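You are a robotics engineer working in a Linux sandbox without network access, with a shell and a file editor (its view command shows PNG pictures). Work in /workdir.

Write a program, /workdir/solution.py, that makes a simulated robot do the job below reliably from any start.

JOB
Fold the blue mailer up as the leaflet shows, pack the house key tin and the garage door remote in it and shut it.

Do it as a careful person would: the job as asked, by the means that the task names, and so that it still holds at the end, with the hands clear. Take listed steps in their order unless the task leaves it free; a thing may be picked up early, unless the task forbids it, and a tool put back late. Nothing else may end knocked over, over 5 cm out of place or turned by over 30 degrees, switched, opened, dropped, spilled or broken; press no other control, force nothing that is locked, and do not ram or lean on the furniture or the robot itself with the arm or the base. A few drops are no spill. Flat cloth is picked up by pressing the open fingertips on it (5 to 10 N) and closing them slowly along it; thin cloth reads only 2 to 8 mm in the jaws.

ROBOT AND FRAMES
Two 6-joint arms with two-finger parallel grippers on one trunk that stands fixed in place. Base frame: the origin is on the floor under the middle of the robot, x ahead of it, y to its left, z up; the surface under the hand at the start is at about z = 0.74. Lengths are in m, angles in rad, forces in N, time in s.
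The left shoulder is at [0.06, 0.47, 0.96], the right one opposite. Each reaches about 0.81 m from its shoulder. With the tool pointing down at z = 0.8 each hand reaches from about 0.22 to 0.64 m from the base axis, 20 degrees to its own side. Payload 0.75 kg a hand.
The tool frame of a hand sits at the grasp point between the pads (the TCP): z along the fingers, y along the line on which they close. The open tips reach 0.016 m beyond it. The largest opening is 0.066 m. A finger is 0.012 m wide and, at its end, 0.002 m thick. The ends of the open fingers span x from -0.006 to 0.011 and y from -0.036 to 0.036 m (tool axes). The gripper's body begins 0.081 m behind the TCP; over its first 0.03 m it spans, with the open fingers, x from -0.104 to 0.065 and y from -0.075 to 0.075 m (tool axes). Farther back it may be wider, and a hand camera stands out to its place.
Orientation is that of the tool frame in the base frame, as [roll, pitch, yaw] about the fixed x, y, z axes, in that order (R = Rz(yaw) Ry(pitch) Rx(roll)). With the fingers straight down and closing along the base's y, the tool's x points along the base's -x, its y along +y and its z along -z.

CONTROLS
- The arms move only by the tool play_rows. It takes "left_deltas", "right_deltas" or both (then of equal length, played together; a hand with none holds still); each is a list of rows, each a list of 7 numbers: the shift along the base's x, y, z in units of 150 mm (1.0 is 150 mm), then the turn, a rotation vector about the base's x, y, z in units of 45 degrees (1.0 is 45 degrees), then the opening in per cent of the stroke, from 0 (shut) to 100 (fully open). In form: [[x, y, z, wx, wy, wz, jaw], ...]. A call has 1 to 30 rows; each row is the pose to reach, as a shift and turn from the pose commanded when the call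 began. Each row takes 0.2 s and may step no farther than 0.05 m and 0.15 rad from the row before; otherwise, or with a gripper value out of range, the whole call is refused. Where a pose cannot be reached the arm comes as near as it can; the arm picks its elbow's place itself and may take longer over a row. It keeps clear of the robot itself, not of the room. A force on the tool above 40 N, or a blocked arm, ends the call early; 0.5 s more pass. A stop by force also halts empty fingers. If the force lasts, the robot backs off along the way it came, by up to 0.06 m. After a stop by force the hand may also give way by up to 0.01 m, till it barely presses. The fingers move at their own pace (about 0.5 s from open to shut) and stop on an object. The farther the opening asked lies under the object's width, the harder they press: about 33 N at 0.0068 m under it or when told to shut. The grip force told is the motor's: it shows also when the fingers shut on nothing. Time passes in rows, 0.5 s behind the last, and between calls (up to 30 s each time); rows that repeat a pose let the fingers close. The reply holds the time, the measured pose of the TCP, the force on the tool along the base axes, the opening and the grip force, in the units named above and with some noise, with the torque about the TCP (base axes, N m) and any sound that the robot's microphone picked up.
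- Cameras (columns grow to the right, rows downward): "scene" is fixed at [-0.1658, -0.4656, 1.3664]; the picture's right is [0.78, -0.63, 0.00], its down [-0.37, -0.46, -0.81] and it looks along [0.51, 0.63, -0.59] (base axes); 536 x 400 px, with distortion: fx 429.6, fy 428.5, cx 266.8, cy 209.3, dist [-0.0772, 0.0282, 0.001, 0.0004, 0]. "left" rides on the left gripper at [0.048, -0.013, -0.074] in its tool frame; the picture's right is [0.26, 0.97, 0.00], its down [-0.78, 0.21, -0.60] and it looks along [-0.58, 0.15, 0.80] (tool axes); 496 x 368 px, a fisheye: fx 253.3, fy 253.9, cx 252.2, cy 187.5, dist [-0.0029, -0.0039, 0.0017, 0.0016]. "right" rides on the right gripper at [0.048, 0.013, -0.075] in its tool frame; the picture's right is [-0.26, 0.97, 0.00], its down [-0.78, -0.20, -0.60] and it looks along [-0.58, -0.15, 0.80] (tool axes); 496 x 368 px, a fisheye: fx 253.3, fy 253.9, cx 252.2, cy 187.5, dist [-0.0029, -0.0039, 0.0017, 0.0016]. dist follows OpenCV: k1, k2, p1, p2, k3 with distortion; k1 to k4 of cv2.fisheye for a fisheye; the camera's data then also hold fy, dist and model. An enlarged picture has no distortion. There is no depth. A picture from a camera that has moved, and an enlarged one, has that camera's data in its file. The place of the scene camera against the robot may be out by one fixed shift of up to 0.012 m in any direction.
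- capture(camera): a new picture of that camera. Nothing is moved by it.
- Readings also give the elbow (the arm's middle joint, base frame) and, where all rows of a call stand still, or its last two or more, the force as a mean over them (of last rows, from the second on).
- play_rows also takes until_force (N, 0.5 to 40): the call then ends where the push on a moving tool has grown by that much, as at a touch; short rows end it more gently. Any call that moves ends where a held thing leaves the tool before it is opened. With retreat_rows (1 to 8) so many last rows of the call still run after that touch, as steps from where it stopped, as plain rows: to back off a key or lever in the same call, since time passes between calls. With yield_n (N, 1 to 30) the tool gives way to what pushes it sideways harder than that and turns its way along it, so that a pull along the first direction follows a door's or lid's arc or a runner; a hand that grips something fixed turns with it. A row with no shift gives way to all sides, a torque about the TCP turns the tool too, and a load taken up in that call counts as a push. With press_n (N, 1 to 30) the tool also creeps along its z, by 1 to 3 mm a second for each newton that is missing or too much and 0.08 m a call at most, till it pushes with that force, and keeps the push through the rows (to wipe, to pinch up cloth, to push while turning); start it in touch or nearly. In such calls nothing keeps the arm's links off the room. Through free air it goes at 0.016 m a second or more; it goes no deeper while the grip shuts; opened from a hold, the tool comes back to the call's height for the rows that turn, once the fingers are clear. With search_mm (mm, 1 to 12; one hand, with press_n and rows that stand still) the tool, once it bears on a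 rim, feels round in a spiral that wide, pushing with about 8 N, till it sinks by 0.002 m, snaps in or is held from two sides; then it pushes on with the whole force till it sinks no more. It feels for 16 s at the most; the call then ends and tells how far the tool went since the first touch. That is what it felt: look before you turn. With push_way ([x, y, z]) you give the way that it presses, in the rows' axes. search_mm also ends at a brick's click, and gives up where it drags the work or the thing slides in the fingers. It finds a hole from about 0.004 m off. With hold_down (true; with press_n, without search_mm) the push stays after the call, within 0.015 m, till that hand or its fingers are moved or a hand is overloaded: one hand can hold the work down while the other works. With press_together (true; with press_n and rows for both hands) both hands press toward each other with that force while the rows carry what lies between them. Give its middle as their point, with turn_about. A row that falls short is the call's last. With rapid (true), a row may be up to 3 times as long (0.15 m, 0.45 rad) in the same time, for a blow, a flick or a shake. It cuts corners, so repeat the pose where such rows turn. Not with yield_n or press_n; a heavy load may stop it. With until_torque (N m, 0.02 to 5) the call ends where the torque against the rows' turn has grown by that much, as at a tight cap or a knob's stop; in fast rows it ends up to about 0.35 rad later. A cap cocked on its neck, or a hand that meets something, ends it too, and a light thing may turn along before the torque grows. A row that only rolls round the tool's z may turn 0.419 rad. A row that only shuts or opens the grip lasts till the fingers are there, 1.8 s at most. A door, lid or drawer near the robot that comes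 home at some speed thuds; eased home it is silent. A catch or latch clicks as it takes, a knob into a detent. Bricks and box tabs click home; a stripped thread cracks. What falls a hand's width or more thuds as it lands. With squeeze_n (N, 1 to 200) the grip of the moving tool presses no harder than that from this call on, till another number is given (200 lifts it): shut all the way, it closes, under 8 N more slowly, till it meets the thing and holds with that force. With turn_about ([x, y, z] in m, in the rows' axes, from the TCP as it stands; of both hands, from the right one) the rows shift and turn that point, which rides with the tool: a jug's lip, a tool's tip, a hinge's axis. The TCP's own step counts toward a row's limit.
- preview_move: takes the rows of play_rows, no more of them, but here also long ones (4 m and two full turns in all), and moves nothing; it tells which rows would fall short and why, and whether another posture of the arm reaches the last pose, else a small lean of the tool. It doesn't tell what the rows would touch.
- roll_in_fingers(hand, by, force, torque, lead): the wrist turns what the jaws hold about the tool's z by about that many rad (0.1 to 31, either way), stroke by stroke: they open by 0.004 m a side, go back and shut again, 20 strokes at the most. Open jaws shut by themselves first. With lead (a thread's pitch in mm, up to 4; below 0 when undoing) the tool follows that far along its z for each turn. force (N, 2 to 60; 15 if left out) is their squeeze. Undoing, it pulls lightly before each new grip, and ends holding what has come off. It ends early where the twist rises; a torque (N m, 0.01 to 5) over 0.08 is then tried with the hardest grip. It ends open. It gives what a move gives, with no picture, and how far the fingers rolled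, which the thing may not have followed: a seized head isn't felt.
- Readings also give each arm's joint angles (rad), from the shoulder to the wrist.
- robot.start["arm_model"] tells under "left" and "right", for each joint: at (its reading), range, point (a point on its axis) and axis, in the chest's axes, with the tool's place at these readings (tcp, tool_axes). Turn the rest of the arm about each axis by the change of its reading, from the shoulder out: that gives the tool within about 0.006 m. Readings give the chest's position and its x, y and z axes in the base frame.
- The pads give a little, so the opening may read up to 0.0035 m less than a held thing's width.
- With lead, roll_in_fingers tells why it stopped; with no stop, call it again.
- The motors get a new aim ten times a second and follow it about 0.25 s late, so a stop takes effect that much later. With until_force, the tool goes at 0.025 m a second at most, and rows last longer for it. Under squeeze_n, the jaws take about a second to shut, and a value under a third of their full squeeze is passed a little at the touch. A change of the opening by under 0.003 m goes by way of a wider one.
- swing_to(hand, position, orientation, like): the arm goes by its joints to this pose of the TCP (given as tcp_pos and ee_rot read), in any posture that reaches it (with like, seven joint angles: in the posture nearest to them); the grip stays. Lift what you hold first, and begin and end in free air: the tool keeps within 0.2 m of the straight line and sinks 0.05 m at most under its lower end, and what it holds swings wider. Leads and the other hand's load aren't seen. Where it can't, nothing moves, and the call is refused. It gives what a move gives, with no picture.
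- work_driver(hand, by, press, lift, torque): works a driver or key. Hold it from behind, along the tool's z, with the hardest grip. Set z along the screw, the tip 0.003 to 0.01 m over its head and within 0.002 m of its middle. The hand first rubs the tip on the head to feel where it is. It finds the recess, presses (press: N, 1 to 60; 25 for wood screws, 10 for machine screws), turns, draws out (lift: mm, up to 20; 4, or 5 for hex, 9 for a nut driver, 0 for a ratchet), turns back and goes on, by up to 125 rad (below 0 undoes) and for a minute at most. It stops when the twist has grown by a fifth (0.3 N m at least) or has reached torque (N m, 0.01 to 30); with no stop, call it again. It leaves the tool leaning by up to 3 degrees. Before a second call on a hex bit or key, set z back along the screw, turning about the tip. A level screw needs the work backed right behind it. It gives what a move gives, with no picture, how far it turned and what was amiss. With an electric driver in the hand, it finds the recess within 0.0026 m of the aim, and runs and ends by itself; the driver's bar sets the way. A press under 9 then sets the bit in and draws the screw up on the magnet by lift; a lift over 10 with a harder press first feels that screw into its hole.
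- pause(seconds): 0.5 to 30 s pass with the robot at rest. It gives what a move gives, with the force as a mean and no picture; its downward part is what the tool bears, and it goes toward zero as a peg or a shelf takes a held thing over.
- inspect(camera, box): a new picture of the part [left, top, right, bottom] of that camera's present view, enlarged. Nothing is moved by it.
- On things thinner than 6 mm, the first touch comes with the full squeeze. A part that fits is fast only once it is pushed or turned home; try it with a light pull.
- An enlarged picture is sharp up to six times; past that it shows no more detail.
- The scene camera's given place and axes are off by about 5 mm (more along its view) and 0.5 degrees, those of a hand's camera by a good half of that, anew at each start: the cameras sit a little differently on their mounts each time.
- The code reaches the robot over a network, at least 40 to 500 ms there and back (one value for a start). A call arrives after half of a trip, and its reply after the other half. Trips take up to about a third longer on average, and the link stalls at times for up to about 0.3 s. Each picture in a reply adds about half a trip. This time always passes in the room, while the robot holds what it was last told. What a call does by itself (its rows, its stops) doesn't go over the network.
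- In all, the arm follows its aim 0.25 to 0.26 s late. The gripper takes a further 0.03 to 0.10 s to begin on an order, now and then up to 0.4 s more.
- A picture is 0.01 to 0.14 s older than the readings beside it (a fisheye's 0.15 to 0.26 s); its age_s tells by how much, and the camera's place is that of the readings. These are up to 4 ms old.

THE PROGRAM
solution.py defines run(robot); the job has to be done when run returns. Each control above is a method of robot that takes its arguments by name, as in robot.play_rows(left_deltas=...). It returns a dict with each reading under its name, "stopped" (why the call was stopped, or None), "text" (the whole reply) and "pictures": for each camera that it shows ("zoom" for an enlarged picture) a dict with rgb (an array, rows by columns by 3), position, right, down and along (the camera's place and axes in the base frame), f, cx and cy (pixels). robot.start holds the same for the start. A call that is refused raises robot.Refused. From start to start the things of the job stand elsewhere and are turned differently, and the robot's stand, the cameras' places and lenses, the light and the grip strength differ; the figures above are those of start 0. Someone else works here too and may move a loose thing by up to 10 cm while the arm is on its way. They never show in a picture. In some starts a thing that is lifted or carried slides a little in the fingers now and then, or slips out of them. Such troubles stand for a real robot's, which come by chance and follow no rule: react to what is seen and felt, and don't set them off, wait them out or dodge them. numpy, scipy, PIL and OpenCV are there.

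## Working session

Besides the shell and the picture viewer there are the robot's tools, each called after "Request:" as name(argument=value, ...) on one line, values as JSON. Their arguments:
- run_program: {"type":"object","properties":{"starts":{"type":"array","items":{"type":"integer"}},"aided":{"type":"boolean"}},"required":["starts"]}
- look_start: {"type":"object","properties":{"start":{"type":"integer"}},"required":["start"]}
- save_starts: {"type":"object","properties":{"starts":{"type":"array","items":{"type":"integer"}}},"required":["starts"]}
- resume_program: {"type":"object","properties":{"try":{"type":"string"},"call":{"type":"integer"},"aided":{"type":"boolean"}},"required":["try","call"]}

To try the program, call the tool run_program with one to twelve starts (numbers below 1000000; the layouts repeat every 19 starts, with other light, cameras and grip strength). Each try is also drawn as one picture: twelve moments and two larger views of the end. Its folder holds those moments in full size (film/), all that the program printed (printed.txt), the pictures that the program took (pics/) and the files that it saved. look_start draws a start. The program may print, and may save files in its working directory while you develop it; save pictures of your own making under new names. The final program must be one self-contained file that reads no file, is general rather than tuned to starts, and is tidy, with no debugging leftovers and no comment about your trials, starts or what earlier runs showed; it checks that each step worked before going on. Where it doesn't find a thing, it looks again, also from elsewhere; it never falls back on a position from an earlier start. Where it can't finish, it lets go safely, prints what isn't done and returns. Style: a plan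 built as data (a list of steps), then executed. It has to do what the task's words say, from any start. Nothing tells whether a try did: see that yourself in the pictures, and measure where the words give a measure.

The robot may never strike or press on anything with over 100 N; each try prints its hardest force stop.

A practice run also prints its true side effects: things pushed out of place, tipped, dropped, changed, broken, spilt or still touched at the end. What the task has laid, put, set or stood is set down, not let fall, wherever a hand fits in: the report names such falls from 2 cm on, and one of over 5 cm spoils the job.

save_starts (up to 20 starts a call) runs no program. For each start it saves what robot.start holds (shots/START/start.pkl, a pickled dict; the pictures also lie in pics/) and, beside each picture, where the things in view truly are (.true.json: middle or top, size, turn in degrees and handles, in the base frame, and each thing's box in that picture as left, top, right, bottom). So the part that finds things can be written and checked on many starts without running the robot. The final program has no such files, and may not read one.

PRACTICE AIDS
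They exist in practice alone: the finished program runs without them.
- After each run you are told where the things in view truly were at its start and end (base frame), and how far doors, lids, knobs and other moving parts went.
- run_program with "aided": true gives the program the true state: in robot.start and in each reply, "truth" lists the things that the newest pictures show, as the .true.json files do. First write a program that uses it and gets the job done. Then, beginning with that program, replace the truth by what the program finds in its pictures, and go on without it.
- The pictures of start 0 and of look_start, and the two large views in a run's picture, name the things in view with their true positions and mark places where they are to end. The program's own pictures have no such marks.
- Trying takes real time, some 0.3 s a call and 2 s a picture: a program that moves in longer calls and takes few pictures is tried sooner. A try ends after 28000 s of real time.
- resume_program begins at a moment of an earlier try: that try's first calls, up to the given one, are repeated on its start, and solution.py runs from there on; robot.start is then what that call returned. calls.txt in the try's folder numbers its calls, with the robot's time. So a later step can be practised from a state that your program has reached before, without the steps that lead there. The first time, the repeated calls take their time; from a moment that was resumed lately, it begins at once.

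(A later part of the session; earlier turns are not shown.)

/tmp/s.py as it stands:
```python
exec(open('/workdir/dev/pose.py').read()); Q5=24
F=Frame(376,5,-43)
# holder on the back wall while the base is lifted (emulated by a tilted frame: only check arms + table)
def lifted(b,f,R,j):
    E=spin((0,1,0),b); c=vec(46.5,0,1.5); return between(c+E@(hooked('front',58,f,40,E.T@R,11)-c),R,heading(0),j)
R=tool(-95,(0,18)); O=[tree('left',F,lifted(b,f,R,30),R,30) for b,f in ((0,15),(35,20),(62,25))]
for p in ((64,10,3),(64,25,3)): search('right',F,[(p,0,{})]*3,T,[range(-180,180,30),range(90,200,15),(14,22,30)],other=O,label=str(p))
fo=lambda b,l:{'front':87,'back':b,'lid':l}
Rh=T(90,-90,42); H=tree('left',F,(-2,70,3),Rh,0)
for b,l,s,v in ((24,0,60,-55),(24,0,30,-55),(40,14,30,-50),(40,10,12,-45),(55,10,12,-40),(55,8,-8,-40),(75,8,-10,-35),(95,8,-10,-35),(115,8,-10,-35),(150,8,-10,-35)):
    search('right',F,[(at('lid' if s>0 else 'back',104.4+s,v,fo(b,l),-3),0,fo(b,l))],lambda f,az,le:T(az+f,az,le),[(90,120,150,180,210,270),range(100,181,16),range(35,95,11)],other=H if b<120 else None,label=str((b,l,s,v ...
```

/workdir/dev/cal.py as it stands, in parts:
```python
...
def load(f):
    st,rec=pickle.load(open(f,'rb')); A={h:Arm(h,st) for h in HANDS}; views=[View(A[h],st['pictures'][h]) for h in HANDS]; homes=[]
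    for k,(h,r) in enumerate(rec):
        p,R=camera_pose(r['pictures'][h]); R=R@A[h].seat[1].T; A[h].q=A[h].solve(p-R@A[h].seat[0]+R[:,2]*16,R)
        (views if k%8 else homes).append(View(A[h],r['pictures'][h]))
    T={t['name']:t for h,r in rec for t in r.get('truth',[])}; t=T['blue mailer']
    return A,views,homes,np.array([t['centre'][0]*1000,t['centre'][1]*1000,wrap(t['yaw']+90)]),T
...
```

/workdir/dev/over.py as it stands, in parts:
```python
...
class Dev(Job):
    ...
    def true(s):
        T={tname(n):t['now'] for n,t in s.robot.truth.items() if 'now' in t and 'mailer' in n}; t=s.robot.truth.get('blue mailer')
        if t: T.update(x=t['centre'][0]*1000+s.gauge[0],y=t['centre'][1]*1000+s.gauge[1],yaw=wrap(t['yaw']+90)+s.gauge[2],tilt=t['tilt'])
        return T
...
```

```bash
cd /workdir; cat src/b_arm.py; cat dev/over.py
```

```text
# ---------------------------------------------------------------- the arms

JOINTS = [0, 1, 3, 4, 5, 6]
PLAY = np.radians([0.27, 1.1, 0.5, 0.4, 0.35, 0.3])   # how far friction keeps each joint behind its aim
TIP = 16.0
WIDE = 66.0
DOWN = [0, 0, -1]
FLIP = np.radians([[15, -5, 122, -90, bend, 48] for bend in (22, -22)])   # the left wrist, either side of straight


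def camera_pose(picture):
    axes = np.array([picture[key] for key in ("right", "down", "along")]).T
    return np.array(picture["position"]) * 1000 - TABLE, Rotation.from_matrix(axes).as_matrix()


class Arm:
    """One arm: q is read, `plan` is where it should be, `aim` is what it was told, `bias` the encoders' error."""

    def __init__(self, name, start):
        model, chest = start["arm_model"][name], np.array(start["chest position"])
        self.name = name
        self.rest = np.array(model["at"])[JOINTS]
        self.limits = np.array(model["range"])[JOINTS]
        self.points = (np.array(model["point"])[JOINTS] + chest) * 1000 - TABLE
        self.axes = np.array([a / np.linalg.norm(a) for a in np.array(model["axis"])[JOINTS]])
        self.tcp = (np.array(model["tcp"]) + chest) * 1000 - TABLE
        self.tool = Rotation.from_matrix(np.array(model["tool_axes"]).T).as_matrix()
        self.bias, self.mount = np.zeros(6), np.zeros(6)
        self.flipped = False
        self.read(start)
        (p, R), (eye, axes) = self.pose, camera_pose(start["pictures"][name])
        self.seat = R.T @ (eye - p), R.T @ axes
        self.plan, self.aim, self.jaw = self.q.copy(), self.q.copy(), min(WIDE, self.gap)

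    def read(self, reply):
        get = lambda key: np.array(reply[self.name + "_" + key])
        self.pose = get("tcp_pos") * 1000 - TABLE, Rotation.from_euler("xyz", get("ee_rot")).as_matrix()
        self.q = self.inverse(*self.pose, get("joint angles")[JOINTS])
        self.gap = get("finger_gap") * 1000

    def chain(self, q):
        R, t, axes, points = np.eye(3), np.zeros(3), [], []
        for axis, point, turn in zip(self.axes, self.points, q - self.rest):
            axes.append(R @ axis)
            points.append(R @ point + t)
            E = rodrigues(axis * turn)
            t, R = t + R @ (point - E @ point), R @ E
        return R @ self.tcp + t, R @ self.tool, np.array(axes), np.array(points)

    def forward(self, q):
        return self.chain(q)[:2]

    def inverse(self, p, R, seed):
        q = np.array(seed, float)
        for _ in range(60):
            at, turn, axes, points = self.chain(q)
            J = np.r_[np.cross(axes, at - points).T / 1000, axes.T]
            error = np.r_[(p - at) / 1000, rotvec(R @ turn.T)]
            step = np.linalg.solve(J.T @ J + 1e-5 * np.eye(6), J.T @ error)
            q += step / max(1, abs(step).max() / 0.3)
            if abs(step).max() < 1e-5:
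                break
        return q

    def tip(self, q=None):
        """The true place of the middle between the fingertips, and the tool's true axes."""
        p, R = self.forward((self.q if q is None else q) + self.bias)
        return p + R[:, 2] * TIP, R

    def solve(self, p, R, seed=None):
        """Joint readings for a tip pose: near `seed`, or else in the usual posture."""
        if seed is not None:
            q = self.inverse(p - R[:, 2] * TIP, R, seed + self.bias)
        else:
            way = p - R[:, 2] * 200 - self.points[0]
            waist = np.arctan2(way[1], way[0]) * self.axes[0, 2]
            q = self.inverse(p - R[:, 2] * TIP, R, vec(waist, 0.6, 1.3, 0, 0.9, 0))
            if (q[4] < 0) != self.flipped:
                q[3:] = q[3] + np.pi, -q[4], q[5] + np.pi
            q = (q + np.pi) % (2 * np.pi) - np.pi
        q = q - self.bias
        if np.linalg.norm(self.tip(q)[0] - p) > 0.5 or (q < self.limits[:, 0] + 0.02).any() \
                or (q > self.limits[:, 1] - 0.02).any():
            raise Trouble("the %s hand cannot reach %s (joints %s)" % (self.name, p.round(), np.degrees(q).round()))
        return q

    def reaches(self, p, R):
        with suppress(Trouble):
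            return self.solve(p, R)[2] > 0.1

    def row(self, origin, aim):
        p, R = self.forward(aim)
        row = [*(p - origin[0]) / 150, *rotvec(R @ origin[1].T) / (np.pi / 4), min(100, self.jaw / WIDE * 100)]
        return [float(x) for x in row]

    def halt(self):
        self.plan, self.aim = self.q.copy(), self.q.copy()

    def line(self, frame, waypoints, step, turn, start=None):
        """Rows (joints, opening) along straight lines through (tip, axes, opening); None keeps a value."""
        (q, jaw), rows = start or (self.plan, self.jaw), []
        p, R = self.tip(q)
        for waypoint in waypoints:
            to, axes, opening = (*waypoint, None, None)[:3]
            p1 = p if to is None else frame.world(to)
            R1 = R if axes is None else frame.R @ axes
            jaw1 = jaw if opening is None else opening
            w = rotvec(R1 @ R.T)
            n = max(1, int(np.ceil(max(np.linalg.norm(p1 - p) / step, np.degrees(np.linalg.norm(w)) / turn))))
            for k in np.arange(1, n + 1) / n:
                q = self.solve(p + (p1 - p) * k, rodrigues(w * k) @ R, q)
                rows.append((q, jaw + (jaw1 - jaw) * k))
            p, R, jaw = p1, R1, jaw1
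        return rows

    def swing(self, start, goal, jaw):
        """Rows that go by the joints from `start` to `goal`."""
        for n in range(1, 200):
            path = [start + (goal - start) * k / n for k in range(n + 1)]
            poses = [self.forward(q) for q in path]
            if all(np.linalg.norm(b[0] - a[0]) < 32 and np.linalg.norm(rotvec(b[1] @ a[1].T)) < 0.11
                   for a, b in zip(poses, poses[1:])):
                return [(q, jaw) for q in path[1:]]


class Hands:
    """Moves both arms, leading each joint by its play."""

    def __init__(self, robot):
        self.robot = robot
        self.arms = {hand: Arm(hand, robot.start) for hand in HANDS}
        self.frame = WORLD
        self.clicked = False

    def take(self, reply):
        self.clicked |= "click" in reply["text"]
        for arm in self.arms.values():
            arm.read(reply)
        return reply

    def play(self, paths, wait=0, free=False, lead=6, **options):
        """Plays rows for one or both arms. After a `free` move the arms are taken to be where they were planned."""
        count = max(len(rows) for rows in paths.values()) + wait
        first = 0
        while first < count:
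            deltas = {}
            for hand, rows in paths.items():
                arm = self.arms[hand]
                origin = arm.forward(arm.aim)
                deltas[hand + "_deltas"] = []
                for k in range(first, min(count, first + 24)):
                    q, arm.jaw = rows[min(k, len(rows) - 1)]
                    shift = np.clip((q - arm.plan) * lead, -0.7 * PLAY, 0.7 * PLAY)
                    arm.aim = q + np.clip(arm.aim - arm.plan + shift, -PLAY, PLAY)
                    arm.plan = q
                    deltas[hand + "_deltas"].append(arm.row(origin, arm.aim))
            reply = self.take(self.robot.play_rows(**deltas, **options))
            if not reply["stopped"]:
                first += 24
                continue
            for hand in paths:
                self.arms[hand].halt()
            if "left the tool" not in reply["stopped"]:
                raise Trouble(reply["stopped"])
            off = lambda k: sum(abs(rows[min(k, len(rows) - 1)][0] - self.arms[hand].q).max()
                                for hand, rows in paths.items())
            first = min(range(first + 1, first + 25), key=off)
        if free:
            for hand in paths:
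                arm = self.arms[hand]
                arm.aim, arm.plan = arm.aim + arm.q - arm.plan, arm.q.copy()

    def go(self, ways, step=20, turn=5, **options):
        """ways: {hand: waypoints in the mailer's frame}"""
        self.play({hand: self.arms[hand].line(self.frame, w, step, turn) for hand, w in ways.items()}, **options)

    def move(self, hand, *waypoints, **options):
        self.go({hand: waypoints}, **options)

    def steer(self, hand, holder, waypoints, **options):
        """Passes the waypoints against the card's spring: what the tip falls short of one is added to the next."""
        rest, lead = self.at(holder), np.zeros(3)
        for p, *others in waypoints:
            self.move(hand, (p + lead, *others), **options)
            lead = np.clip(lead + p + self.at(holder) - rest - self.at(hand), -14, 14)
        return lead

    def together(self, stops, step, turn):
        """Both hands pass each stop, {hand: waypoint}, at the same moment."""
        paths = {hand: [] for hand in stops[0]}
        for stop in stops:
            fine = {hand: self.arms[hand].line(self.frame, [w], step / 3, turn / 3, *paths[hand][-1:])
                    for hand, w in stop.items()}
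            count = -(-max(len(rows) for rows in fine.values()) // 3)
            for hand, rows in fine.items():
                paths[hand] += [rows[-(-k * len(rows) // count) - 1] for k in range(1, count + 1)]
        self.play(paths)

    def swing(self, poses, frame=None, **options):
        """poses: {hand: tip poses (tip, axes, opening) in free air, taken in turn}"""
        frame = frame or self.frame
        paths = {}
        for hand, stops in poses.items():
            arm, rows = self.arms[hand], []
            for p, R, jaw in stops:
                rows += arm.swing(rows[-1][0] if rows else arm.plan, arm.solve(frame.world(p), frame.R @ R), jaw)
            paths[hand] = rows
        self.play(paths, free=True, **options)

    def take_up_play(self, hand, way, count):
        """Slowly leads the joints for a move along `way`, without moving yet."""
        arm = self.arms[hand]
        p, R = arm.tip(arm.plan)
        ahead = arm.solve(p + self.frame.R @ way, R, arm.plan)
        lead = np.clip(arm.aim - arm.plan + 6 * (ahead - arm.plan), -PLAY, PLAY)
        aims = np.linspace(arm.aim, arm.plan + lead, count + 1)[1:]
        origin = arm.forward(arm.aim)
        reply = self.take(self.robot.play_rows(**{hand + "_deltas": [arm.row(origin, aim) for aim in aims]}))
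        arm.aim = aims[-1]
        if reply["stopped"]:
            arm.halt()
            raise Trouble(reply["stopped"])

    def press(self, hands, force, rows=7, **options):
        self.go({hand: [(None,)] for hand in hands}, wait=rows, press_n=force, push_way=DOWN, free=True, **options)

    def jaws(self, hand, opening, wait=2):
        self.move(hand, (None, None, opening), wait=wait)

    def flip(self, flipped):
        """Takes the left wrist over to the given one of its two postures, high over the table."""
        arm = self.arms["left"]
        if arm.flipped != flipped:
            start, goal = FLIP if flipped else FLIP[::-1]
            self.play({"left": arm.swing(arm.plan, start, arm.jaw)}, free=True)
            p, R = arm.forward(goal)
            self.take(self.robot.swing_to(hand="left", position=((p + TABLE) / 1000).tolist(),
                                          orientation=Rotation.from_matrix(R).as_euler("xyz").tolist(),
                                          like=np.insert(goal, 2, 0).tolist()))
            arm.flipped, arm.aim, arm.plan = flipped, goal.copy(), arm.q.copy()

    def at(self, hand):
        return self.frame.local(self.arms[hand].tip()[0])

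    def planned_pose(self, hand):
        p, R = self.arms[hand].tip(self.arms[hand].plan)
        return self.frame.local(p), self.frame.R.T @ R

    def planned(self, hand):
        return self.planned_pose(hand)[0]

    def pose(self, hand):
        return self.at(hand), self.frame.R.T @ self.arms[hand].tip()[1]

    def pause(self, seconds):
        self.take(self.robot.pause(seconds=seconds))



# ---------------------------------------------------------------- development overlay
import re,pickle,json,sys,glob,copy,traceback
np.set_printoptions(precision=0,suppress=True,linewidth=200)
def tname(n): return n[12:].replace(' wall top',' top').replace(' wall','').replace('lid wing','wing').replace('tuck ','')
def short(n): return ''.join(w[0] for w in n.split()).upper() if ' ' in n else n
def caller():
    f=sys._getframe(2)
    while f.f_code.co_name in ('look','look_round','play','go','move','swing','together','jaws','press','take','pause','rise','touch_down','steer','see_lid','flap_is_in'): f=f.f_back
    return f.f_code.co_name
class Spy:
    def __init__(s,r): s.r=r; s.n=0; s.start=r.start; s.Refused=r.Refused; s.truth={}; s.t=0
    def __getattr__(s,k):
        def call(**a):
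            s.n+=1; s.last=k; r=getattr(s.r,k)(**a); s.t=r.get('t',s.t)
            for t in r.get('truth') or []: s.truth[t['name']]=t
            for w in ('click','thud','crack'):
                if w in r.get('text',''): LOG('   sound #%d %s'%(s.n,w))
            if r.get('stopped'): LOG('   stop #%d %s'%(s.n,r['stopped'][:110]))
            return r
        return call
class Stop(Exception): pass
def LOG(*a): print(*a,file=open('dev.txt','a'))
class Dev(Job):
    def lag(s,h): return s.at(h)-s.planned(h)
    gauge=np.zeros(3); k=0; dry=False
    def take(s,r):
        Job.take(s,r)
        if not s.dry: open('log.txt','a').write(json.dumps(dict(n=s.robot.n,by=caller(),**{h:dict(at=list(s.at(h).round(1)),lag=list(s.lag(h).round(1)),F=list((s.frame.R.T@np.array(r[h+'_ft_force'])).round()),gap=round(a.gap,1),grip=r.get(h+'_finger_force'),q=list(np.degrees(a.q).round(1))) for h,a in s.arms.items()}),default=float)+'\n')
        if not s.dry and caller() in EACH and s.robot.last=='play_rows': s.zoom(caller(),110)
        return r
    def true(s):
        T={tname(n):t['now'] for n,t in s.robot.truth.items() if 'now' in t and 'mailer' in n}; t=s.robot.truth.get('blue mailer')
        if t: T.update(x=t['centre'][0]*1000+s.gauge[0],y=t['centre'][1]*1000+s.gauge[1],yaw=wrap(t['yaw']+90)+s.gauge[2],tilt=t['tilt'])
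        return T
    def picture(s,hand):
        v=Job.picture(s,hand); s.views=getattr(s,'views',[])[-3:]+[v]; return v
    def keep(s,tag,views,**more):
        s.k+=1; pickle.dump(dict(views=[(v.arm.name,v.q,v.lens) for v in views],cal={h:(a.bias,a.mount) for h,a in s.arms.items()},truth=s.true(),things=dict(s.robot.truth),**more),open('v%03d_%s.pkl'%(s.k,tag),'wb'))
    def look(s,movers=(),target=(0,0,30),folds=None,cameras=HANDS,tilted=False,instead=None):
        s.who=caller(); s.robot.truth={}
        if s.dry:
            s.seen=dict(left=0,right=0)
            s.state.update({n:a for n,(a,_) in (folds or {}).items()},z=12*tilted,roll=0,pitch=0)
            if movers: s.swing({h:[s.outlook(h,target)] for h in movers},WORLD)
            return 0
        return Job.look(s,movers,target,folds,cameras,tilted,instead)
    def survey(s):
        if s.dry: s.aside(*HANDS); return s.believe(dict(zip(('x','y','yaw'),s.robot.r.place)))
        Job.survey(s); T=s.true()
        if 'x' in T: s.gauge=np.array([s.state[k]-T[k] for k in ('x','y','yaw')])
        LOG('gauge',s.gauge,*[np.degrees(a.bias) for a in s.arms.values()])
    def see_thing(s,hand,name,middle,reach):
        if s.dry and 20<reach<50: s.flipflop=getattr(s,'flipflop',0)+1; return (s.frame.world((2,0,19)),s.frame.yaw+90) if s.flipflop%3==0 else None
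        if s.dry: return (vec(443,358,16),157) if name==TIN else (vec(381,-262,16),-5)
        s.robot.truth={}; r=Job.see_thing(s,hand,name,middle,reach); t=s.robot.truth.get(name); s.keep('thing',s.views[-1:],name=name,middle=middle,reach=reach)
        LOG('#%d v%d'%(s.robot.n,s.k),name[:5],r and (s.frame.local(r[0])[:2] if 20<reach<50 else r[0][:2]),r and t and ('err',r[0][:2]-np.array(t['centre'][:2])*1000-s.gauge[:2],round(wrap(np.degrees(0)+r[1]-t['yaw'])),'tilt',t['tilt'])); return r
    def in_hand(s,name):
        if s.dry: return vec(0,0,5)
        s.robot.truth={}; r=Job.in_hand(s,name); t=s.robot.truth.get(name); s.keep('held',s.views[-1:],name=name); tip,R=s.arms[s.fetcher[name]].tip()
        LOG('#%d v%d held'%(s.robot.n,s.k),r,t and ('true',(np.array(t['centre'])*1000-TABLE+s.gauge*(1,1,0)-tip)@R+(0,0,8),t['tilt'])); return r
    def zoom(s,tag,rad=150):
        if s.dry or not ZOOM: return
        c=s.robot.start['pictures']['scene']; P=(s.frame.world((20,0,50))+TABLE)/1000-c['position']; d=P@np.array([c['right'],c['down'],c['along']]).T
        uv=d[:2]/d[2]*c['f']+(c['cx'],c['cy']); k=c['f']*rad/1000/np.linalg.norm(P); s.robot.truth={}
        r=s.robot.inspect(camera='scene',box=[int(x) for x in (max(0,uv[0]-k*1.33),max(0,uv[1]-k),min(536,uv[0]+k*1.33),min(400,uv[1]+k))])
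        cv2.imwrite('z%03d_%s.png'%(s.robot.n,tag),r['pictures']['zoom']['rgb'][...,::-1]); T=s.true()
        new={k:v for k,v in T.items() if k in PANELS and abs(v-getattr(s,'told',{}).get(k,0))>2.5}; s.told={**getattr(s,'told',{}),**new}
        if new or not tag in EACH: LOG('#%d TRUE %s'%(s.robot.n,tag),' '.join('%s=%.0f'%(short(k),v) for k,v in sorted(new.items())))
_fit=fit_mailer
def fit_mailer(views,expected,spreads):
    st=_fit(views,expected,spreads); s=JOB; T=s.true(); s.keep(s.who,views,expected=dict(expected),spreads=spreads,state=st)
    big=lambda k:k in T and abs(st[k]-T[k])>(3 if k in ('x','y') else 1.5 if k=='yaw' else 5)
    LOG('#%d v%d %s m%.2f'%(s.robot.n,s.k,s.who,misfit(views,st)),' '.join('%s%.0f'%(short(k)+'=' if k not in ('x','y','yaw') else '',st[k])+('(%.0f)'%T[k] if big(k) else '') for k in spreads if spreads[k]>=5 or big(k) and abs(st[k]-T[k])>8))
    return st
_ear,_edge=ear_angle,front_edge_shows
def ear_angle(view,state,name):
    if JOB.dry: return state[name]
    a=_ear(view,state,name); LOG('   ear',a,'true %.0f'%JOB.true().get(name,0)); return a
def front_edge_shows(view,frame):
    if JOB.dry: return True
    a=_edge(view,frame); LOG('   edge shows',a); return a
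import os
VAR=int((re.findall(r'start(\d+)',os.getcwd()) or [0])[-1])
ENDS=(4,5,7,8,9,10,13,14,15,16); ONCE=(); EACH=(); ZOOM=True; RESUME=None; STOP=99
_run=run
def wrapped(i,step):
    def f(job,*a):
        if not job.dry:
            job.pause(0.5); job.at_step=i
            pickle.dump((job.robot.n,job.robot.start,{k:v for k,v in job.__dict__.items() if k not in ('robot','arms','views','frame','seen')},{h:x.__dict__ for h,x in job.arms.items()}),open('s%02d.pkl'%i,'wb'))
            LOG('== %d %s #%d t%.0f'%(i,step.__name__,job.robot.n,job.robot.t))
        else: print('==',i,step.__name__)
        try: getattr(job,step.__name__)(*a)
        except Exception as e:
            LOG('!!',repr(e)[:160],[(x.name,x.lineno) for x in traceback.extract_tb(e.__traceback__)][1:4]); job.zoom('fail%d'%i)
            if i in ONCE and not job.dry: job.withdraw(); raise Stop()
            raise
        if i in ENDS: job.zoom('end%d'%i)
    return f
def run(robot):
    global JOB,Job_,PLAN
    spy=Spy(robot); first=0; dry=type(robot).__name__=='Mock'
    if RESUME and not dry:
        first=RESUME[1]; spy.n,spy.start,d,arms=pickle.load(open(glob.glob('/workdir/runs/%s/s%02d.pkl'%RESUME)[0],'rb'))
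    JOB=Dev(spy); JOB.dry=dry
    if dry: robot.dry=JOB; JOB.dry_setup=robot.setup(JOB,globals())
    elif RESUME:
        JOB.__dict__.update(d); JOB.believe({})
        for h,a in JOB.arms.items(): a.__dict__.update(arms[h])
    PLAN=[(t,wrapped(i,f),*a) for i,(t,f,*a) in enumerate(PLAN)][first:STOP]
    _run.__globals__['make_job']=lambda r:JOB
    src=_run.__code__.replace(co_names=tuple('make_job' if n=='Job' else n for n in _run.__code__.co_names))
    try: type(_run)(src,globals())(spy)
    except Stop: pass
    if not dry: print('t',spy.t)
```

```bash
cd /workdir; cat src/a_geom.py; ls runs/079_start74 | head -60; cat runs/079_start74/dev.txt | cut -c1-260 | head -80
```

```text
"""Folds the mailer, packs the tin and the remote in it and shuts it.

The hand cameras find the flat blank, which also serves to calibrate both arms. A model of the mailer is fitted
to new pictures round each step. Card springs back, so each crease is folded well past the angle that it is to
keep. The steps are listed in PLAN at the end of this file.
"""
from contextlib import suppress

import cv2
import numpy as np
from scipy.ndimage import map_coordinates
from scipy.spatial.transform import Rotation

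# Lengths are in mm and angles in degrees, except for joint angles (rad).
# World: the robot's base frame with z = 0 on the table.
# Mailer frame: origin under the middle of its base, u toward the lid, v to the left.
TABLE = np.array([0.0, 0.0, 740.0])
HANDS = ("left", "right")
SIDE = {"left": 1, "right": -1}
OTHER = {"left": "right", "right": "left"}
UP = np.array([0.0, 0.0, 1.0])


class Trouble(Exception):
    """A step did not work."""


# ---------------------------------------------------------------- geometry

def vec(*x):
    return np.array(x, float)


def heading(az):
    return vec(np.cos(np.radians(az)), np.sin(np.radians(az)), 0)


def rodrigues(w):
    return cv2.Rodrigues(np.asarray(w, float))[0]


def rotvec(R):
    return Rotation.from_matrix(R).as_rotvec()


def spin(axis, angle):
    return rodrigues(np.asarray(axis, float) * np.radians(angle))


def rz(angle):
    return spin((0, 0, 1), angle)


def wrap(angle):
    return (angle + 180) % 360 - 180


def tool(face, *leans):
    """Fingers down, hand camera on the side `face`; each (azimuth, angle) leans the tips that way."""
    R = rz(face) @ np.diag([1.0, -1.0, -1.0])
    for az, angle in leans:
        R = spin(heading(az - 90), angle) @ R
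    return R


def astride(tip, R, way, gap):
    """Where the middle between the fingertips is when the finger that closes along `way` is at `tip`."""
    return np.asarray(tip, float) + R[:, 1] * np.sign(R[:, 1] @ way) * gap / 2


# ---------------------------------------------------------------- the mailer

def mirrored(half):
    return half + [(u, -v) for u, v in half[::-1] if v]


def build_panels():
    """name: (parent, a point on its crease, the azimuth in which it lies from there, outline on the flat blank)"""
    panels = {
        "base": (None, (0, 0), 0, mirrored([(-46.5, 83.2), (46.5, 83.2)])),
        "front": ("base", (-46.5, 0), 180, mirrored(
            [(-93, 0), (-94.5, 5.5), (-98.5, 9.5), (-104.3, 11), (-104.3, 80.8), (-46.5, 80.8)])),
        "back": ("base", (46.5, 0), 0, mirrored([(46.5, 80.8), (104.4, 80.8)])),
        "lid": ("back", (104.4, 0), 0, mirrored([(104.4, 72), (194.4, 72)])),
        "flap": ("lid", (194.4, 0), 0, mirrored(
            [(194.4, 67.3), (223.7, 67.3), (232, 65.4), (239.6, 61), (244.3, 53.7), (246, 45.5)])),
    }
    ear = [(102.3, 80.8), (101, 97.5), (86.5, 122.2), (53.5, 122.2), (49.7, 118), (49.7, 80.8)]
    sides = {
        "front ear": ("front", 80.8, [(-u, v) for u, v in ear]),
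        "back ear": ("back", 80.8, ear),
        "outer": ("base", 83.2, [(-48, 83.2), (-48, 141.5), (48, 141.5), (48, 83.2)]),
        "top": ("%s outer", 141.5, [(-44.2, 141.5), (-44, 148.2), (44, 148.2), (44.2, 141.5)]),
        "inner": ("%s top", 148.2, [(-44, 148.2), (-41, 204), (41, 204), (44, 148.2)]),
        "wing": ("lid", 72, [(107.3, 72), (108.3, 80.7), (111.3, 88), (117, 96.4), (125, 104.7), (134, 113),
                             (144.7, 120.8), (170, 120.8), (187.3, 72)]),
    }
    for side, s in (("left", 1), ("right", -1)):
        for name, (parent, crease, outline) in sides.items():
            panels[side + " " + name] = (parent.replace("%s", side), (0, s * crease), 90 * s,
                                         [(u, s * v) for u, v in outline])
    return panels


PANELS = build_panels()
CARD = 3.0


def panel_poses(folds):
    """For each panel the turn and shift that take it from the flat blank to its folded place."""
    poses = {"base": (np.eye(3), np.zeros(3))}
    for name, (parent, point, az, _) in PANELS.items():
        if parent:
            R, t = poses[parent]
            E, pivot = spin(heading(az - 90), folds.get(name, 0.0)), vec(*point, CARD / 2)
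            poses[name] = (R @ E, t + R @ (pivot - E @ pivot))
    return poses


def tilt_of(state):
    return rodrigues(np.radians([state.get("roll", 0), state.get("pitch", 0), 0]))


def on_panel(name, u, v, folds, z=0.0):
    """Where a point of the flat blank is when it is folded."""
    R, t = panel_poses(folds)[name]
    return R @ vec(u, v, z) + t


def edge_grip(u, v, az, side):
    """A tip pose that pinches the flat blank: fingers along the azimuth, the tool's y up (side 1) or down (-1)."""
    return vec(u, v, CARD / 2), np.c_[np.cross(UP * side, heading(az)), UP * side, heading(az)]


def folded(name, pose, folds):
    """Where a pose that rides on a panel of the flat blank is when it is folded."""
    R, t = panel_poses(folds)[name]
    return R @ pose[0] + t, R @ pose[1]


def unfolded(name, pose, folds):
    R, t = panel_poses(folds)[name]
    return R.T @ (pose[0] - t), R.T @ pose[1]


def swung(pose, pivot, axis, angle):
    E = spin(axis, angle)
    return pivot + E @ (pose[0] - pivot), E @ pose[1]


def rolled(pose, angle, rim):
    """A pose that rides on the mailer when that is rolled about a line along u, `rim` from its middle."""
    return swung(pose, vec(0, -np.sign(angle) * rim, 0), (1, 0, 0), angle)


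def backed(pose, distance):
    return pose[0] - pose[1][:, 2] * distance, pose[1]


def on_arc(name, radius, angle, along):
    """The point of a panel at `radius` from its crease and `along` it, when only that crease is folded."""
    _, point, az, _ = PANELS[name]
    out, a = heading(az), np.radians(angle)
    return vec(*point, CARD / 2) + np.abs(heading(az + 90)) * along + radius * (out * np.cos(a) + vec(0, 0, np.sin(a)))


class Frame:
    """A place and turn on the table."""

    def __init__(self, x=0.0, y=0.0, yaw=0.0):
        self.origin, self.yaw, self.R = vec(x, y, 0), float(yaw), rz(yaw)

    def world(self, p):
        return np.asarray(p, float) @ self.R.T + self.origin

    def local(self, p):
        return (np.asarray(p, float) - self.origin) @ self.R

    def near(self, other, distance, turn):
        return np.linalg.norm(self.origin - other.origin) < distance and abs(wrap(self.yaw - other.yaw)) < turn

    def carried(self, pose, goal, share):
        """A pose in this frame after riding with it `share` of the way to `goal`."""
        on_way = Frame(*(self.origin + (goal.origin - self.origin) * share)[:2],
                       self.yaw + wrap(goal.yaw - self.yaw) * share)
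        return self.local(on_way.world(pose[0])), self.R.T @ on_way.R @ pose[1]


WORLD = Frame()


def hooked(name, radius, angle, along, R, lap):
    """Where a fingertip is that reaches `lap` under the edge of a panel, whichever of the two touches the other."""
    edge = on_arc(name, radius, angle, along)
    inward = (on_arc(name, 0, angle, along) - edge) / radius
    outside = (on_arc(name, radius, angle - 1, along) - edge) / np.radians(radius)
    finger = R[:, 2] / np.hypot(R[:, 2] @ inward, R[:, 2] @ outside)
    return edge + outside * (CARD / 2 + lap * max(0, finger @ outside)) \
        + inward * lap * (finger @ inward if finger @ outside > 0 else 1)
calls.txt
dev.txt
film.png
log.txt
printed.txt
s13.pkl
s14.pkl
s15.pkl
solution.py
v045_settle.pkl
v046_raise_lid.pkl
v047_raise_lid.pkl
v048_fold_flap.pkl
v049_fold_wings.pkl
v050_fold_wings.pkl
v051_bring_lid_over.pkl
v052_tuck.pkl
v053_tuck.pkl
v054_bring_lid_over.pkl
v055_tuck.pkl
v056_tuck.pkl
v057_is_shut.pkl
v058_is_shut.pkl
z410_raise_lid.png
z415_raise_lid.png
z417_raise_lid.png
z419_raise_lid.png
z421_raise_lid.png
z424_raise_lid.png
z426_raise_lid.png
z428_raise_lid.png
z430_raise_lid.png
z433_raise_lid.png
z437_fold_flap.png
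z439_fold_flap.png
z441_fold_flap.png
z443_fold_flap.png
z445_fold_flap.png
z447_fold_flap.png
z449_fold_flap.png
z451_fold_flap.png
z453_fold_flap.png
z455_fold_flap.png
z457_fold_flap.png
z459_fold_flap.png
z463_turn_wing.png
z465_turn_wing.png
z467_turn_wing.png
z470_turn_wing.png
z472_turn_wing.png
z474_turn_wing.png
z476_turn_wing.png
z481_clamp_wing.png
z483_clamp_wing.png
z485_clamp_wing.png
z487_clamp_wing.png
z489_clamp_wing.png
z491_clamp_wing.png
z493_clamp_wing.png
z495_clamp_wing.png
== 13 fold_wings #404 t627
#408 v45 settle m0.03 374 13 -9 lid=-62
#410 TRUE raise_lid LI=88 LT=91 LW=0 lid=-60 RI=90 RT=89
#413 v46 raise_lid m0.01 372 13 -9 lid=-61
#417 TRUE raise_lid back=83
#421 TRUE raise_lid LW=20
#424 TRUE raise_lid front=85 LW=-5 lid=12
#426 TRUE raise_lid LW=0 lid=0
#435 v47 raise_lid m0.01 374 15 -10 lid=1
#441 TRUE fold_flap flap=22
#443 TRUE fold_flap flap=35 lid=4
#445 TRUE fold_flap flap=74
#447 TRUE fold_flap flap=96
#449 TRUE fold_flap flap=113
#451 TRUE fold_flap flap=132 lid=1
   stop #452 stopped in row 5 (right hand): the held thing left the tool; the commanded pose is now the measured one
#453 TRUE fold_flap flap=155
#455 TRUE fold_flap flap=160
#457 TRUE fold_flap flap=89
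#461 v48 fold_flap m0.01 375 13 -10 flap=87 lid=0
#470 TRUE turn_wing LW=16 RW=76
#472 TRUE turn_wing LW=2 lid=-2 RW=59
#474 TRUE turn_wing RW=42
#479 v49 fold_wings m0.01 374 13 -10 RW=56(41) lid=-1
#485 TRUE clamp_wing RW=52
#487 TRUE clamp_wing RW=66
#489 TRUE clamp_wing RW=79
#491 TRUE clamp_wing RW=96
#493 TRUE clamp_wing RW=107
#495 TRUE clamp_wing RW=122
#497 TRUE clamp_wing RW=134
#499 TRUE clamp_wing flap=85 RW=154
#512 TRUE turn_wing LW=82 lid=11 RW=162
   stop #513 stopped in row 5 (right hand): the held thing left the tool; the commanded pose is now the measured one
#514 TRUE turn_wing LW=95 lid=-5 RW=152
#516 TRUE turn_wing LW=62
#518 TRUE turn_wing LW=49
#530 TRUE clamp_wing LW=56
#532 TRUE clamp_wing LW=67
#534 TRUE clamp_wing LW=80 lid=-10
#536 TRUE clamp_wing LW=94
#538 TRUE clamp_wing LW=107
#540 TRUE clamp_wing LW=119
#542 TRUE clamp_wing LW=133
#544 TRUE clamp_wing LW=154 lid=-4
#550 v50 fold_wings m0.01 371 14 -9 back=83 RW=94 lid=-6
#551 TRUE end13 RW=94
== 14 tuck #552 t772
#554 TRUE bring_lid_over LW=159 lid=39
#556 v51 bring_lid_over m0.02 362 13 -6(-4) lid=40 flap=86
#562 TRUE push_flap_in flap=93
#566 TRUE push_flap_in flap=97
#568 TRUE push_flap_in flap=104 lid=53
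#570 TRUE push_flap_in LW=162 lid=58
#572 TRUE push_flap_in back=86 LW=168
#574 TRUE push_flap_in flap=89
#577 v52 tuck m0.01 360 12 -5 lid=54(59) flap=103(89) LW=156(168)
#577 v53 tuck m0.01 360 12 -5 lid=59 flap=89 LW=156(168)
#580 TRUE bring_lid_over LW=172 lid=63
#582 v54 bring_lid_over m0.01 368 12 -3 lid=46(63) flap=93 LW=156(172)
#590 TRUE push_flap_in flap=97
#592 TRUE push_flap_in flap=115
#594 TRUE push_flap_in flap=120
#598 TRUE push_flap_in flap=117 LI=84 LT=95
#600 TRUE push_flap_in flap=98
#603 v55 tuck m0.01 376 12(9) -4 lid=59(64) LW=156(172)
#603 v56 tuck m0.02 376 12(9) -4 lid=31(64) flap=67(98) LW=156(172)
   edge shows True
#604 TRUE end14 
== 15 shut #605 t828
#613 TRUE shut back=89 flap=88 lid=60
#615 TRUE shut flap=86 LW=103 lid=67
#617 TRUE shut flap=41 lid=85 RW=89
#620 TRUE shut flap=62 lid=44
#623 v57 is_shut m0.06 365 11 -5 lid=42 flap=90(62)
#623 v58 is_shut m0.00 365 11 -5 lid=42 flap=62
!! Trouble('the lid does not stay shut') [('shut', 1479), ('require', 776)]
#624 TRUE fail15 
```

```bash
cd /workdir; ls shots | head -30; ls shots/0/pics; python3 -c "
import json,glob
f=sorted(glob.glob('shots/0/pics/*scene*.true.json'))[0]
d=json.load(open(f))
for t in (d if isinstance(d,list) else d.get('things',d)): print(str(t)[:330])
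"; ls pics | grep -i leaf; ls dev
```

```text
0
1
10
11
12
13
14
15
16
17
18
2
3
4
5
6
7
8
9
000_left.json
000_left.png
000_left.true.json
000_right.json
000_right.png
000_right.true.json
000_scene.json
000_scene.png
000_scene.true.json
{'name': 'blue mailer', 'centre': [0.341, 0.083, 0.741], 'size': [0.166, 0.093, 0.003], 'yaw': -110.0, 'tilt': 0, 'foot_top_z': [0.74, 0.743], 'box': [262, 208, 329, 261]}
{'name': 'house key tin', 'centre': [0.435, 0.4, 0.748], 'size': [0.082, 0.05, 0.016], 'yaw': -69.0, 'tilt': 0, 'foot_top_z': [0.74, 0.756], 'box': [228, 152, 261, 171]}
{'name': 'blue mailer inside', 'top': [0.345, 0.081, 0.743], 'size': [0.122, 0.066], 'yaw': -110.0}
{'name': 'garage door remote', 'centre': [0.293, -0.23, 0.748], 'size': [0.072, 0.044, 0.016], 'yaw': 130.0, 'tilt': 0, 'foot_top_z': [0.74, 0.756], 'box': [372, 315, 416, 345]}
{'name': 'blue mailer left inner wall', 'centre': [0.4, 0.249, 0.741], 'handles': [[0.407, 0.268, 0.741]], 'moves': 'turns', 'axis': [0.94, -0.33, 0.0], 'pivot': [0.391, 0.222, 0.741], 'now': -0.0, 'shut_open': [90.0, 0.0], 'box': [250, 182, 288, 200]}
{'name': 'blue mailer left wall top', 'centre': [0.389, 0.219, 0.741], 'moves': 'turns', 'axis': [0.94, -0.33, 0.0], 'pivot': [0.388, 0.216, 0.741], 'now': -0.0, 'shut_open': [90.0, 0.0], 'box': [255, 193, 289, 201]}
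{'name': 'blue mailer left outer wall', 'centre': [0.379, 0.189, 0.741], 'moves': 'turns', 'axis': [0.94, -0.33, 0.0], 'pivot': [0.369, 0.161, 0.741], 'now': -0.0, 'shut_open': [90.0, 0.0], 'box': [254, 194, 299, 215]}
{'name': 'blue mailer left back ear', 'centre': [0.444, 0.152, 0.741], 'handles': [[0.445, 0.167, 0.741]], 'moves': 'turns', 'axis': [0.94, -0.33, 0.0], 'pivot': [0.44, 0.132, 0.741], 'now': 0.0, 'shut_open': [90.0, 0.0], 'box': [295, 195, 321, 208]}
{'name': 'blue mailer right wall top', 'centre': [0.293, -0.054, 0.741], 'moves': 'turns', 'axis': [-0.94, 0.33, 0.0], 'pivot': [0.294, -0.051, 0.741], 'now': -0.0, 'shut_open': [90.0, 0.0], 'box': [300, 270, 342, 283]}
{'name': 'blue mailer right inner wall', 'centre': [0.282, -0.084, 0.741], 'handles': [[0.275, -0.103, 0.741]], 'moves': 'turns', 'axis': [-0.94, 0.33, 0.0], 'pivot': [0.292, -0.057, 0.741], 'now': -0.0, 'shut_open': [90.0, 0.0], 'box': [302, 272, 354, 303]}
{'name': 'blue mailer right back ear', 'centre': [0.377, -0.036, 0.741], 'handles': [[0.369, -0.049, 0.741]], 'moves': 'turns', 'axis': [-0.94, 0.33, 0.0], 'pivot': [0.386, -0.018, 0.741], 'now': 0.0, 'shut_open': [90.0, 0.0], 'box': [330, 244, 356, 264]}
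{'name': 'blue mailer right outer wall', 'centre': [0.303, -0.023, 0.741], 'moves': 'turns', 'axis': [-0.94, 0.33, 0.0], 'pivot': [0.313, 0.004, 0.741], 'now': -0.0, 'shut_open': [90.0, 0.0], 'box': [288, 251, 342, 281]}
{'name': 'blue mailer left lid wing', 'centre': [0.513, 0.12, 0.741], 'handles': [[0.528, 0.136, 0.741]], 'moves': 'turns', 'axis': [0.94, -0.33, 0.0], 'pivot': [0.504, 0.101, 0.741], 'now': 0.0, 'shut_open': [90.0, 0.0], 'box': [323, 190, 352, 205]}
{'name': 'blue mailer left front ear', 'centre': [0.305, 0.202, 0.741], 'handles': [[0.313, 0.214, 0.741]], 'moves': 'turns', 'axis': [0.94, -0.33, 0.0], 'pivot': [0.296, 0.183, 0.741], 'now': -0.0, 'shut_open': [90.0, 0.0], 'box': [239, 207, 262, 221]}
{'name': 'blue mailer right lid wing', 'centre': [0.451, -0.055, 0.741], 'handles': [[0.452, -0.077, 0.741]], 'moves': 'turns', 'axis': [-0.94, 0.33, 0.0], 'pivot': [0.456, -0.035, 0.741], 'now': 0.0, 'shut_open': [90.0, 0.0], 'box': [352, 234, 390, 253]}
{'name': 'blue mailer right front ear', 'centre': [0.238, 0.013, 0.741], 'handles': [[0.237, -0.002, 0.741]], 'moves': 'turns', 'axis': [-0.94, 0.33, 0.0], 'pivot': [0.242, 0.033, 0.741], 'now': -0.0, 'shut_open': [90.0, 0.0], 'box': [272, 260, 293, 277]}
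cal.py
cal2.py
cal3.py
cw.py
dbg.py
dry.py
dry1.py
dry2.py
e1.py
e13a.py
e13b.py
e2.py
e3.py
e4.py
e5.py
e6.py
e7.py
e8.py
e9.py
ed.py
fe.py
fin.py
fin2.py
fitplay.py
hd.py
hyp.py
inject.py
kin.py
lg.py
lib0.py
lib1.py
lid.py
mont.py
old
ortho.py
over.py
p1.py
p2.py
p3.py
p4.py
pa.py
pnp.py
pose.py
prim.py
q1.py
q2.py
q3.py
raw.py
s1.py
see.py
sel.py
sum.py
t.py
tc.py
things.py
var.py
views.py
walls.py
walls_old.py
ws.py
x.py
```

```bash
cd /workdir; cat dev/views.py | head -30; cat dev/tc.py; cat dev/lg.py; ls runs/079_start74 | grep -E "^z5[5-9]|^z6"; python3 dev/lg.py 079_start74 552 577
```

```text
import pickle,glob,sys,numpy as np,cv2
exec(''.join(open('/workdir/src/%s.py'%n).read() for n in ('a_geom','b_arm','c_look')))
np.set_printoptions(precision=1,suppress=True,linewidth=200)
def load(f):
    d=pickle.load(open(f,'rb')); st=pickle.load(open(sorted(glob.glob(f.rsplit('/',1)[0]+'/s[0-9]*.pkl'))[0],'rb'))[1]
    arms={h:Arm(h,st) for h in HANDS}
    for h,a in arms.items(): a.bias,a.mount=d['cal'][h]
    V=[]
    for h,q,lens in d['views']:
        arms[h].q=q; V.append(View(arms[h],lens))
    return d,V
"""tc.py RUN key.. : true angles at each saved view"""
import sys,glob,pickle
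for r in sorted(glob.glob('/workdir/runs/'+sys.argv[1])):
    out=[]
    for f in sorted(glob.glob(r+'/v*.pkl')):
        T=pickle.load(open(f,'rb'))['truth']
        if any(abs(T.get(k,0))>5 for k in sys.argv[2:]): out.append(f.split('/')[-1][2:4]+f.split('_')[-1][:4]+':'+'/'.join('%.1f'%T.get(k,0) for k in sys.argv[2:]))
    print(r.split('/')[-1],*out)
"""lg.py RUN a b [hand]: the per-call log"""
import sys,json,glob
run,a,b=sys.argv[1],int(sys.argv[2]),int(sys.argv[3]); hs=sys.argv[4:] or ['left','right']
f=lambda x:' '.join('%.0f'%v for v in x)
for l in open(glob.glob('/workdir/runs/%s/log.txt'%run)[0]):
    d=json.loads(l)
    if a<=d['n']<=b: print(d['n'],d['by'],*['| %s %s lag %s F %s g%.1f'%(h[0],f(d[h]['at']),f(d[h]['lag']),f(d[h]['F']),d[h]['gap']) for h in hs])
z551_end13.png
z554_bring_lid_over.png
z558_push_flap_in.png
z560_push_flap_in.png
z562_push_flap_in.png
z564_push_flap_in.png
z566_push_flap_in.png
z568_push_flap_in.png
z570_push_flap_in.png
z572_push_flap_in.png
z574_push_flap_in.png
z580_bring_lid_over.png
z584_push_flap_in.png
z586_push_flap_in.png
z588_push_flap_in.png
z590_push_flap_in.png
z592_push_flap_in.png
z594_push_flap_in.png
z596_push_flap_in.png
z598_push_flap_in.png
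z600_push_flap_in.png
z604_end14.png
z607_shut.png
z609_shut.png
z611_shut.png
z613_shut.png
z615_shut.png
z617_shut.png
z620_shut.png
z624_fail15.png
552 f | l 59 46 116 lag 1 1 -1 F -1 0 3 g15.5 | r 17 -145 234 lag 0 0 2 F 2 2 -2 g65.8
553 bring_lid_over | l 13 47 92 lag 1 2 1 F 3 1 0 g15.8 | r 16 -144 235 lag -0 1 4 F 2 2 -1 g65.8
555 bring_lid_over | l 13 47 92 lag 1 2 1 F 3 0 0 g15.8 | r 16 -144 235 lag -0 1 4 F 2 2 -1 g65.8
557 push_flap_in | l 24 47 92 lag 0 2 2 F 3 -1 0 g15.8 | r -48 29 155 lag -1 -3 -6 F -3 -8 -1 g0.0
559 push_flap_in | l 24 47 92 lag 0 2 2 F 4 0 -0 g15.8 | r -46 32 133 lag 0 0 2 F 1 2 2 g0.0
561 push_flap_in | l 24 47 92 lag 0 2 2 F 1 -1 -0 g15.8 | r -34 30 112 lag 0 -2 -2 F 1 2 3 g0.0
563 push_flap_in | l 24 47 93 lag 0 2 2 F 2 -0 -0 g15.7 | r -33 31 111 lag 0 -3 -5 F -2 -6 0 g0.0
565 push_flap_in | l 24 47 93 lag 0 2 2 F 3 -0 1 g15.7 | r -30 36 112 lag -3 1 -0 F -3 -6 1 g0.0
567 push_flap_in | l 16 47 84 lag 1 1 3 F 3 -1 -0 g16.0 | r -38 32 85 lag -4 0 -1 F -0 2 3 g0.0
569 push_flap_in | l 14 47 81 lag 1 1 4 F 2 0 6 g15.9 | r -40 31 78 lag -3 -1 -2 F -1 2 2 g0.0
571 push_flap_in | l 12 46 79 lag 1 1 8 F -1 2 8 g14.9 | r -46 30 70 lag -5 -1 -3 F -0 1 2 g0.0
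573 push_flap_in | l 12 46 79 lag 1 1 8 F -0 1 10 g14.9 | r -63 20 133 lag -3 -2 -7 F 1 2 -2 g0.0
575 tuck | l 12 46 79 lag 1 1 8 F -0 0 10 g14.9 | r -52 -110 212 lag 3 5 12 F 2 5 -1 g66.1
576 tuck | l 12 46 79 lag 1 1 8 F -0 1 10 g14.9 | r -52 -110 212 lag -0 -1 -0 F 3 4 -1 g66.1
```

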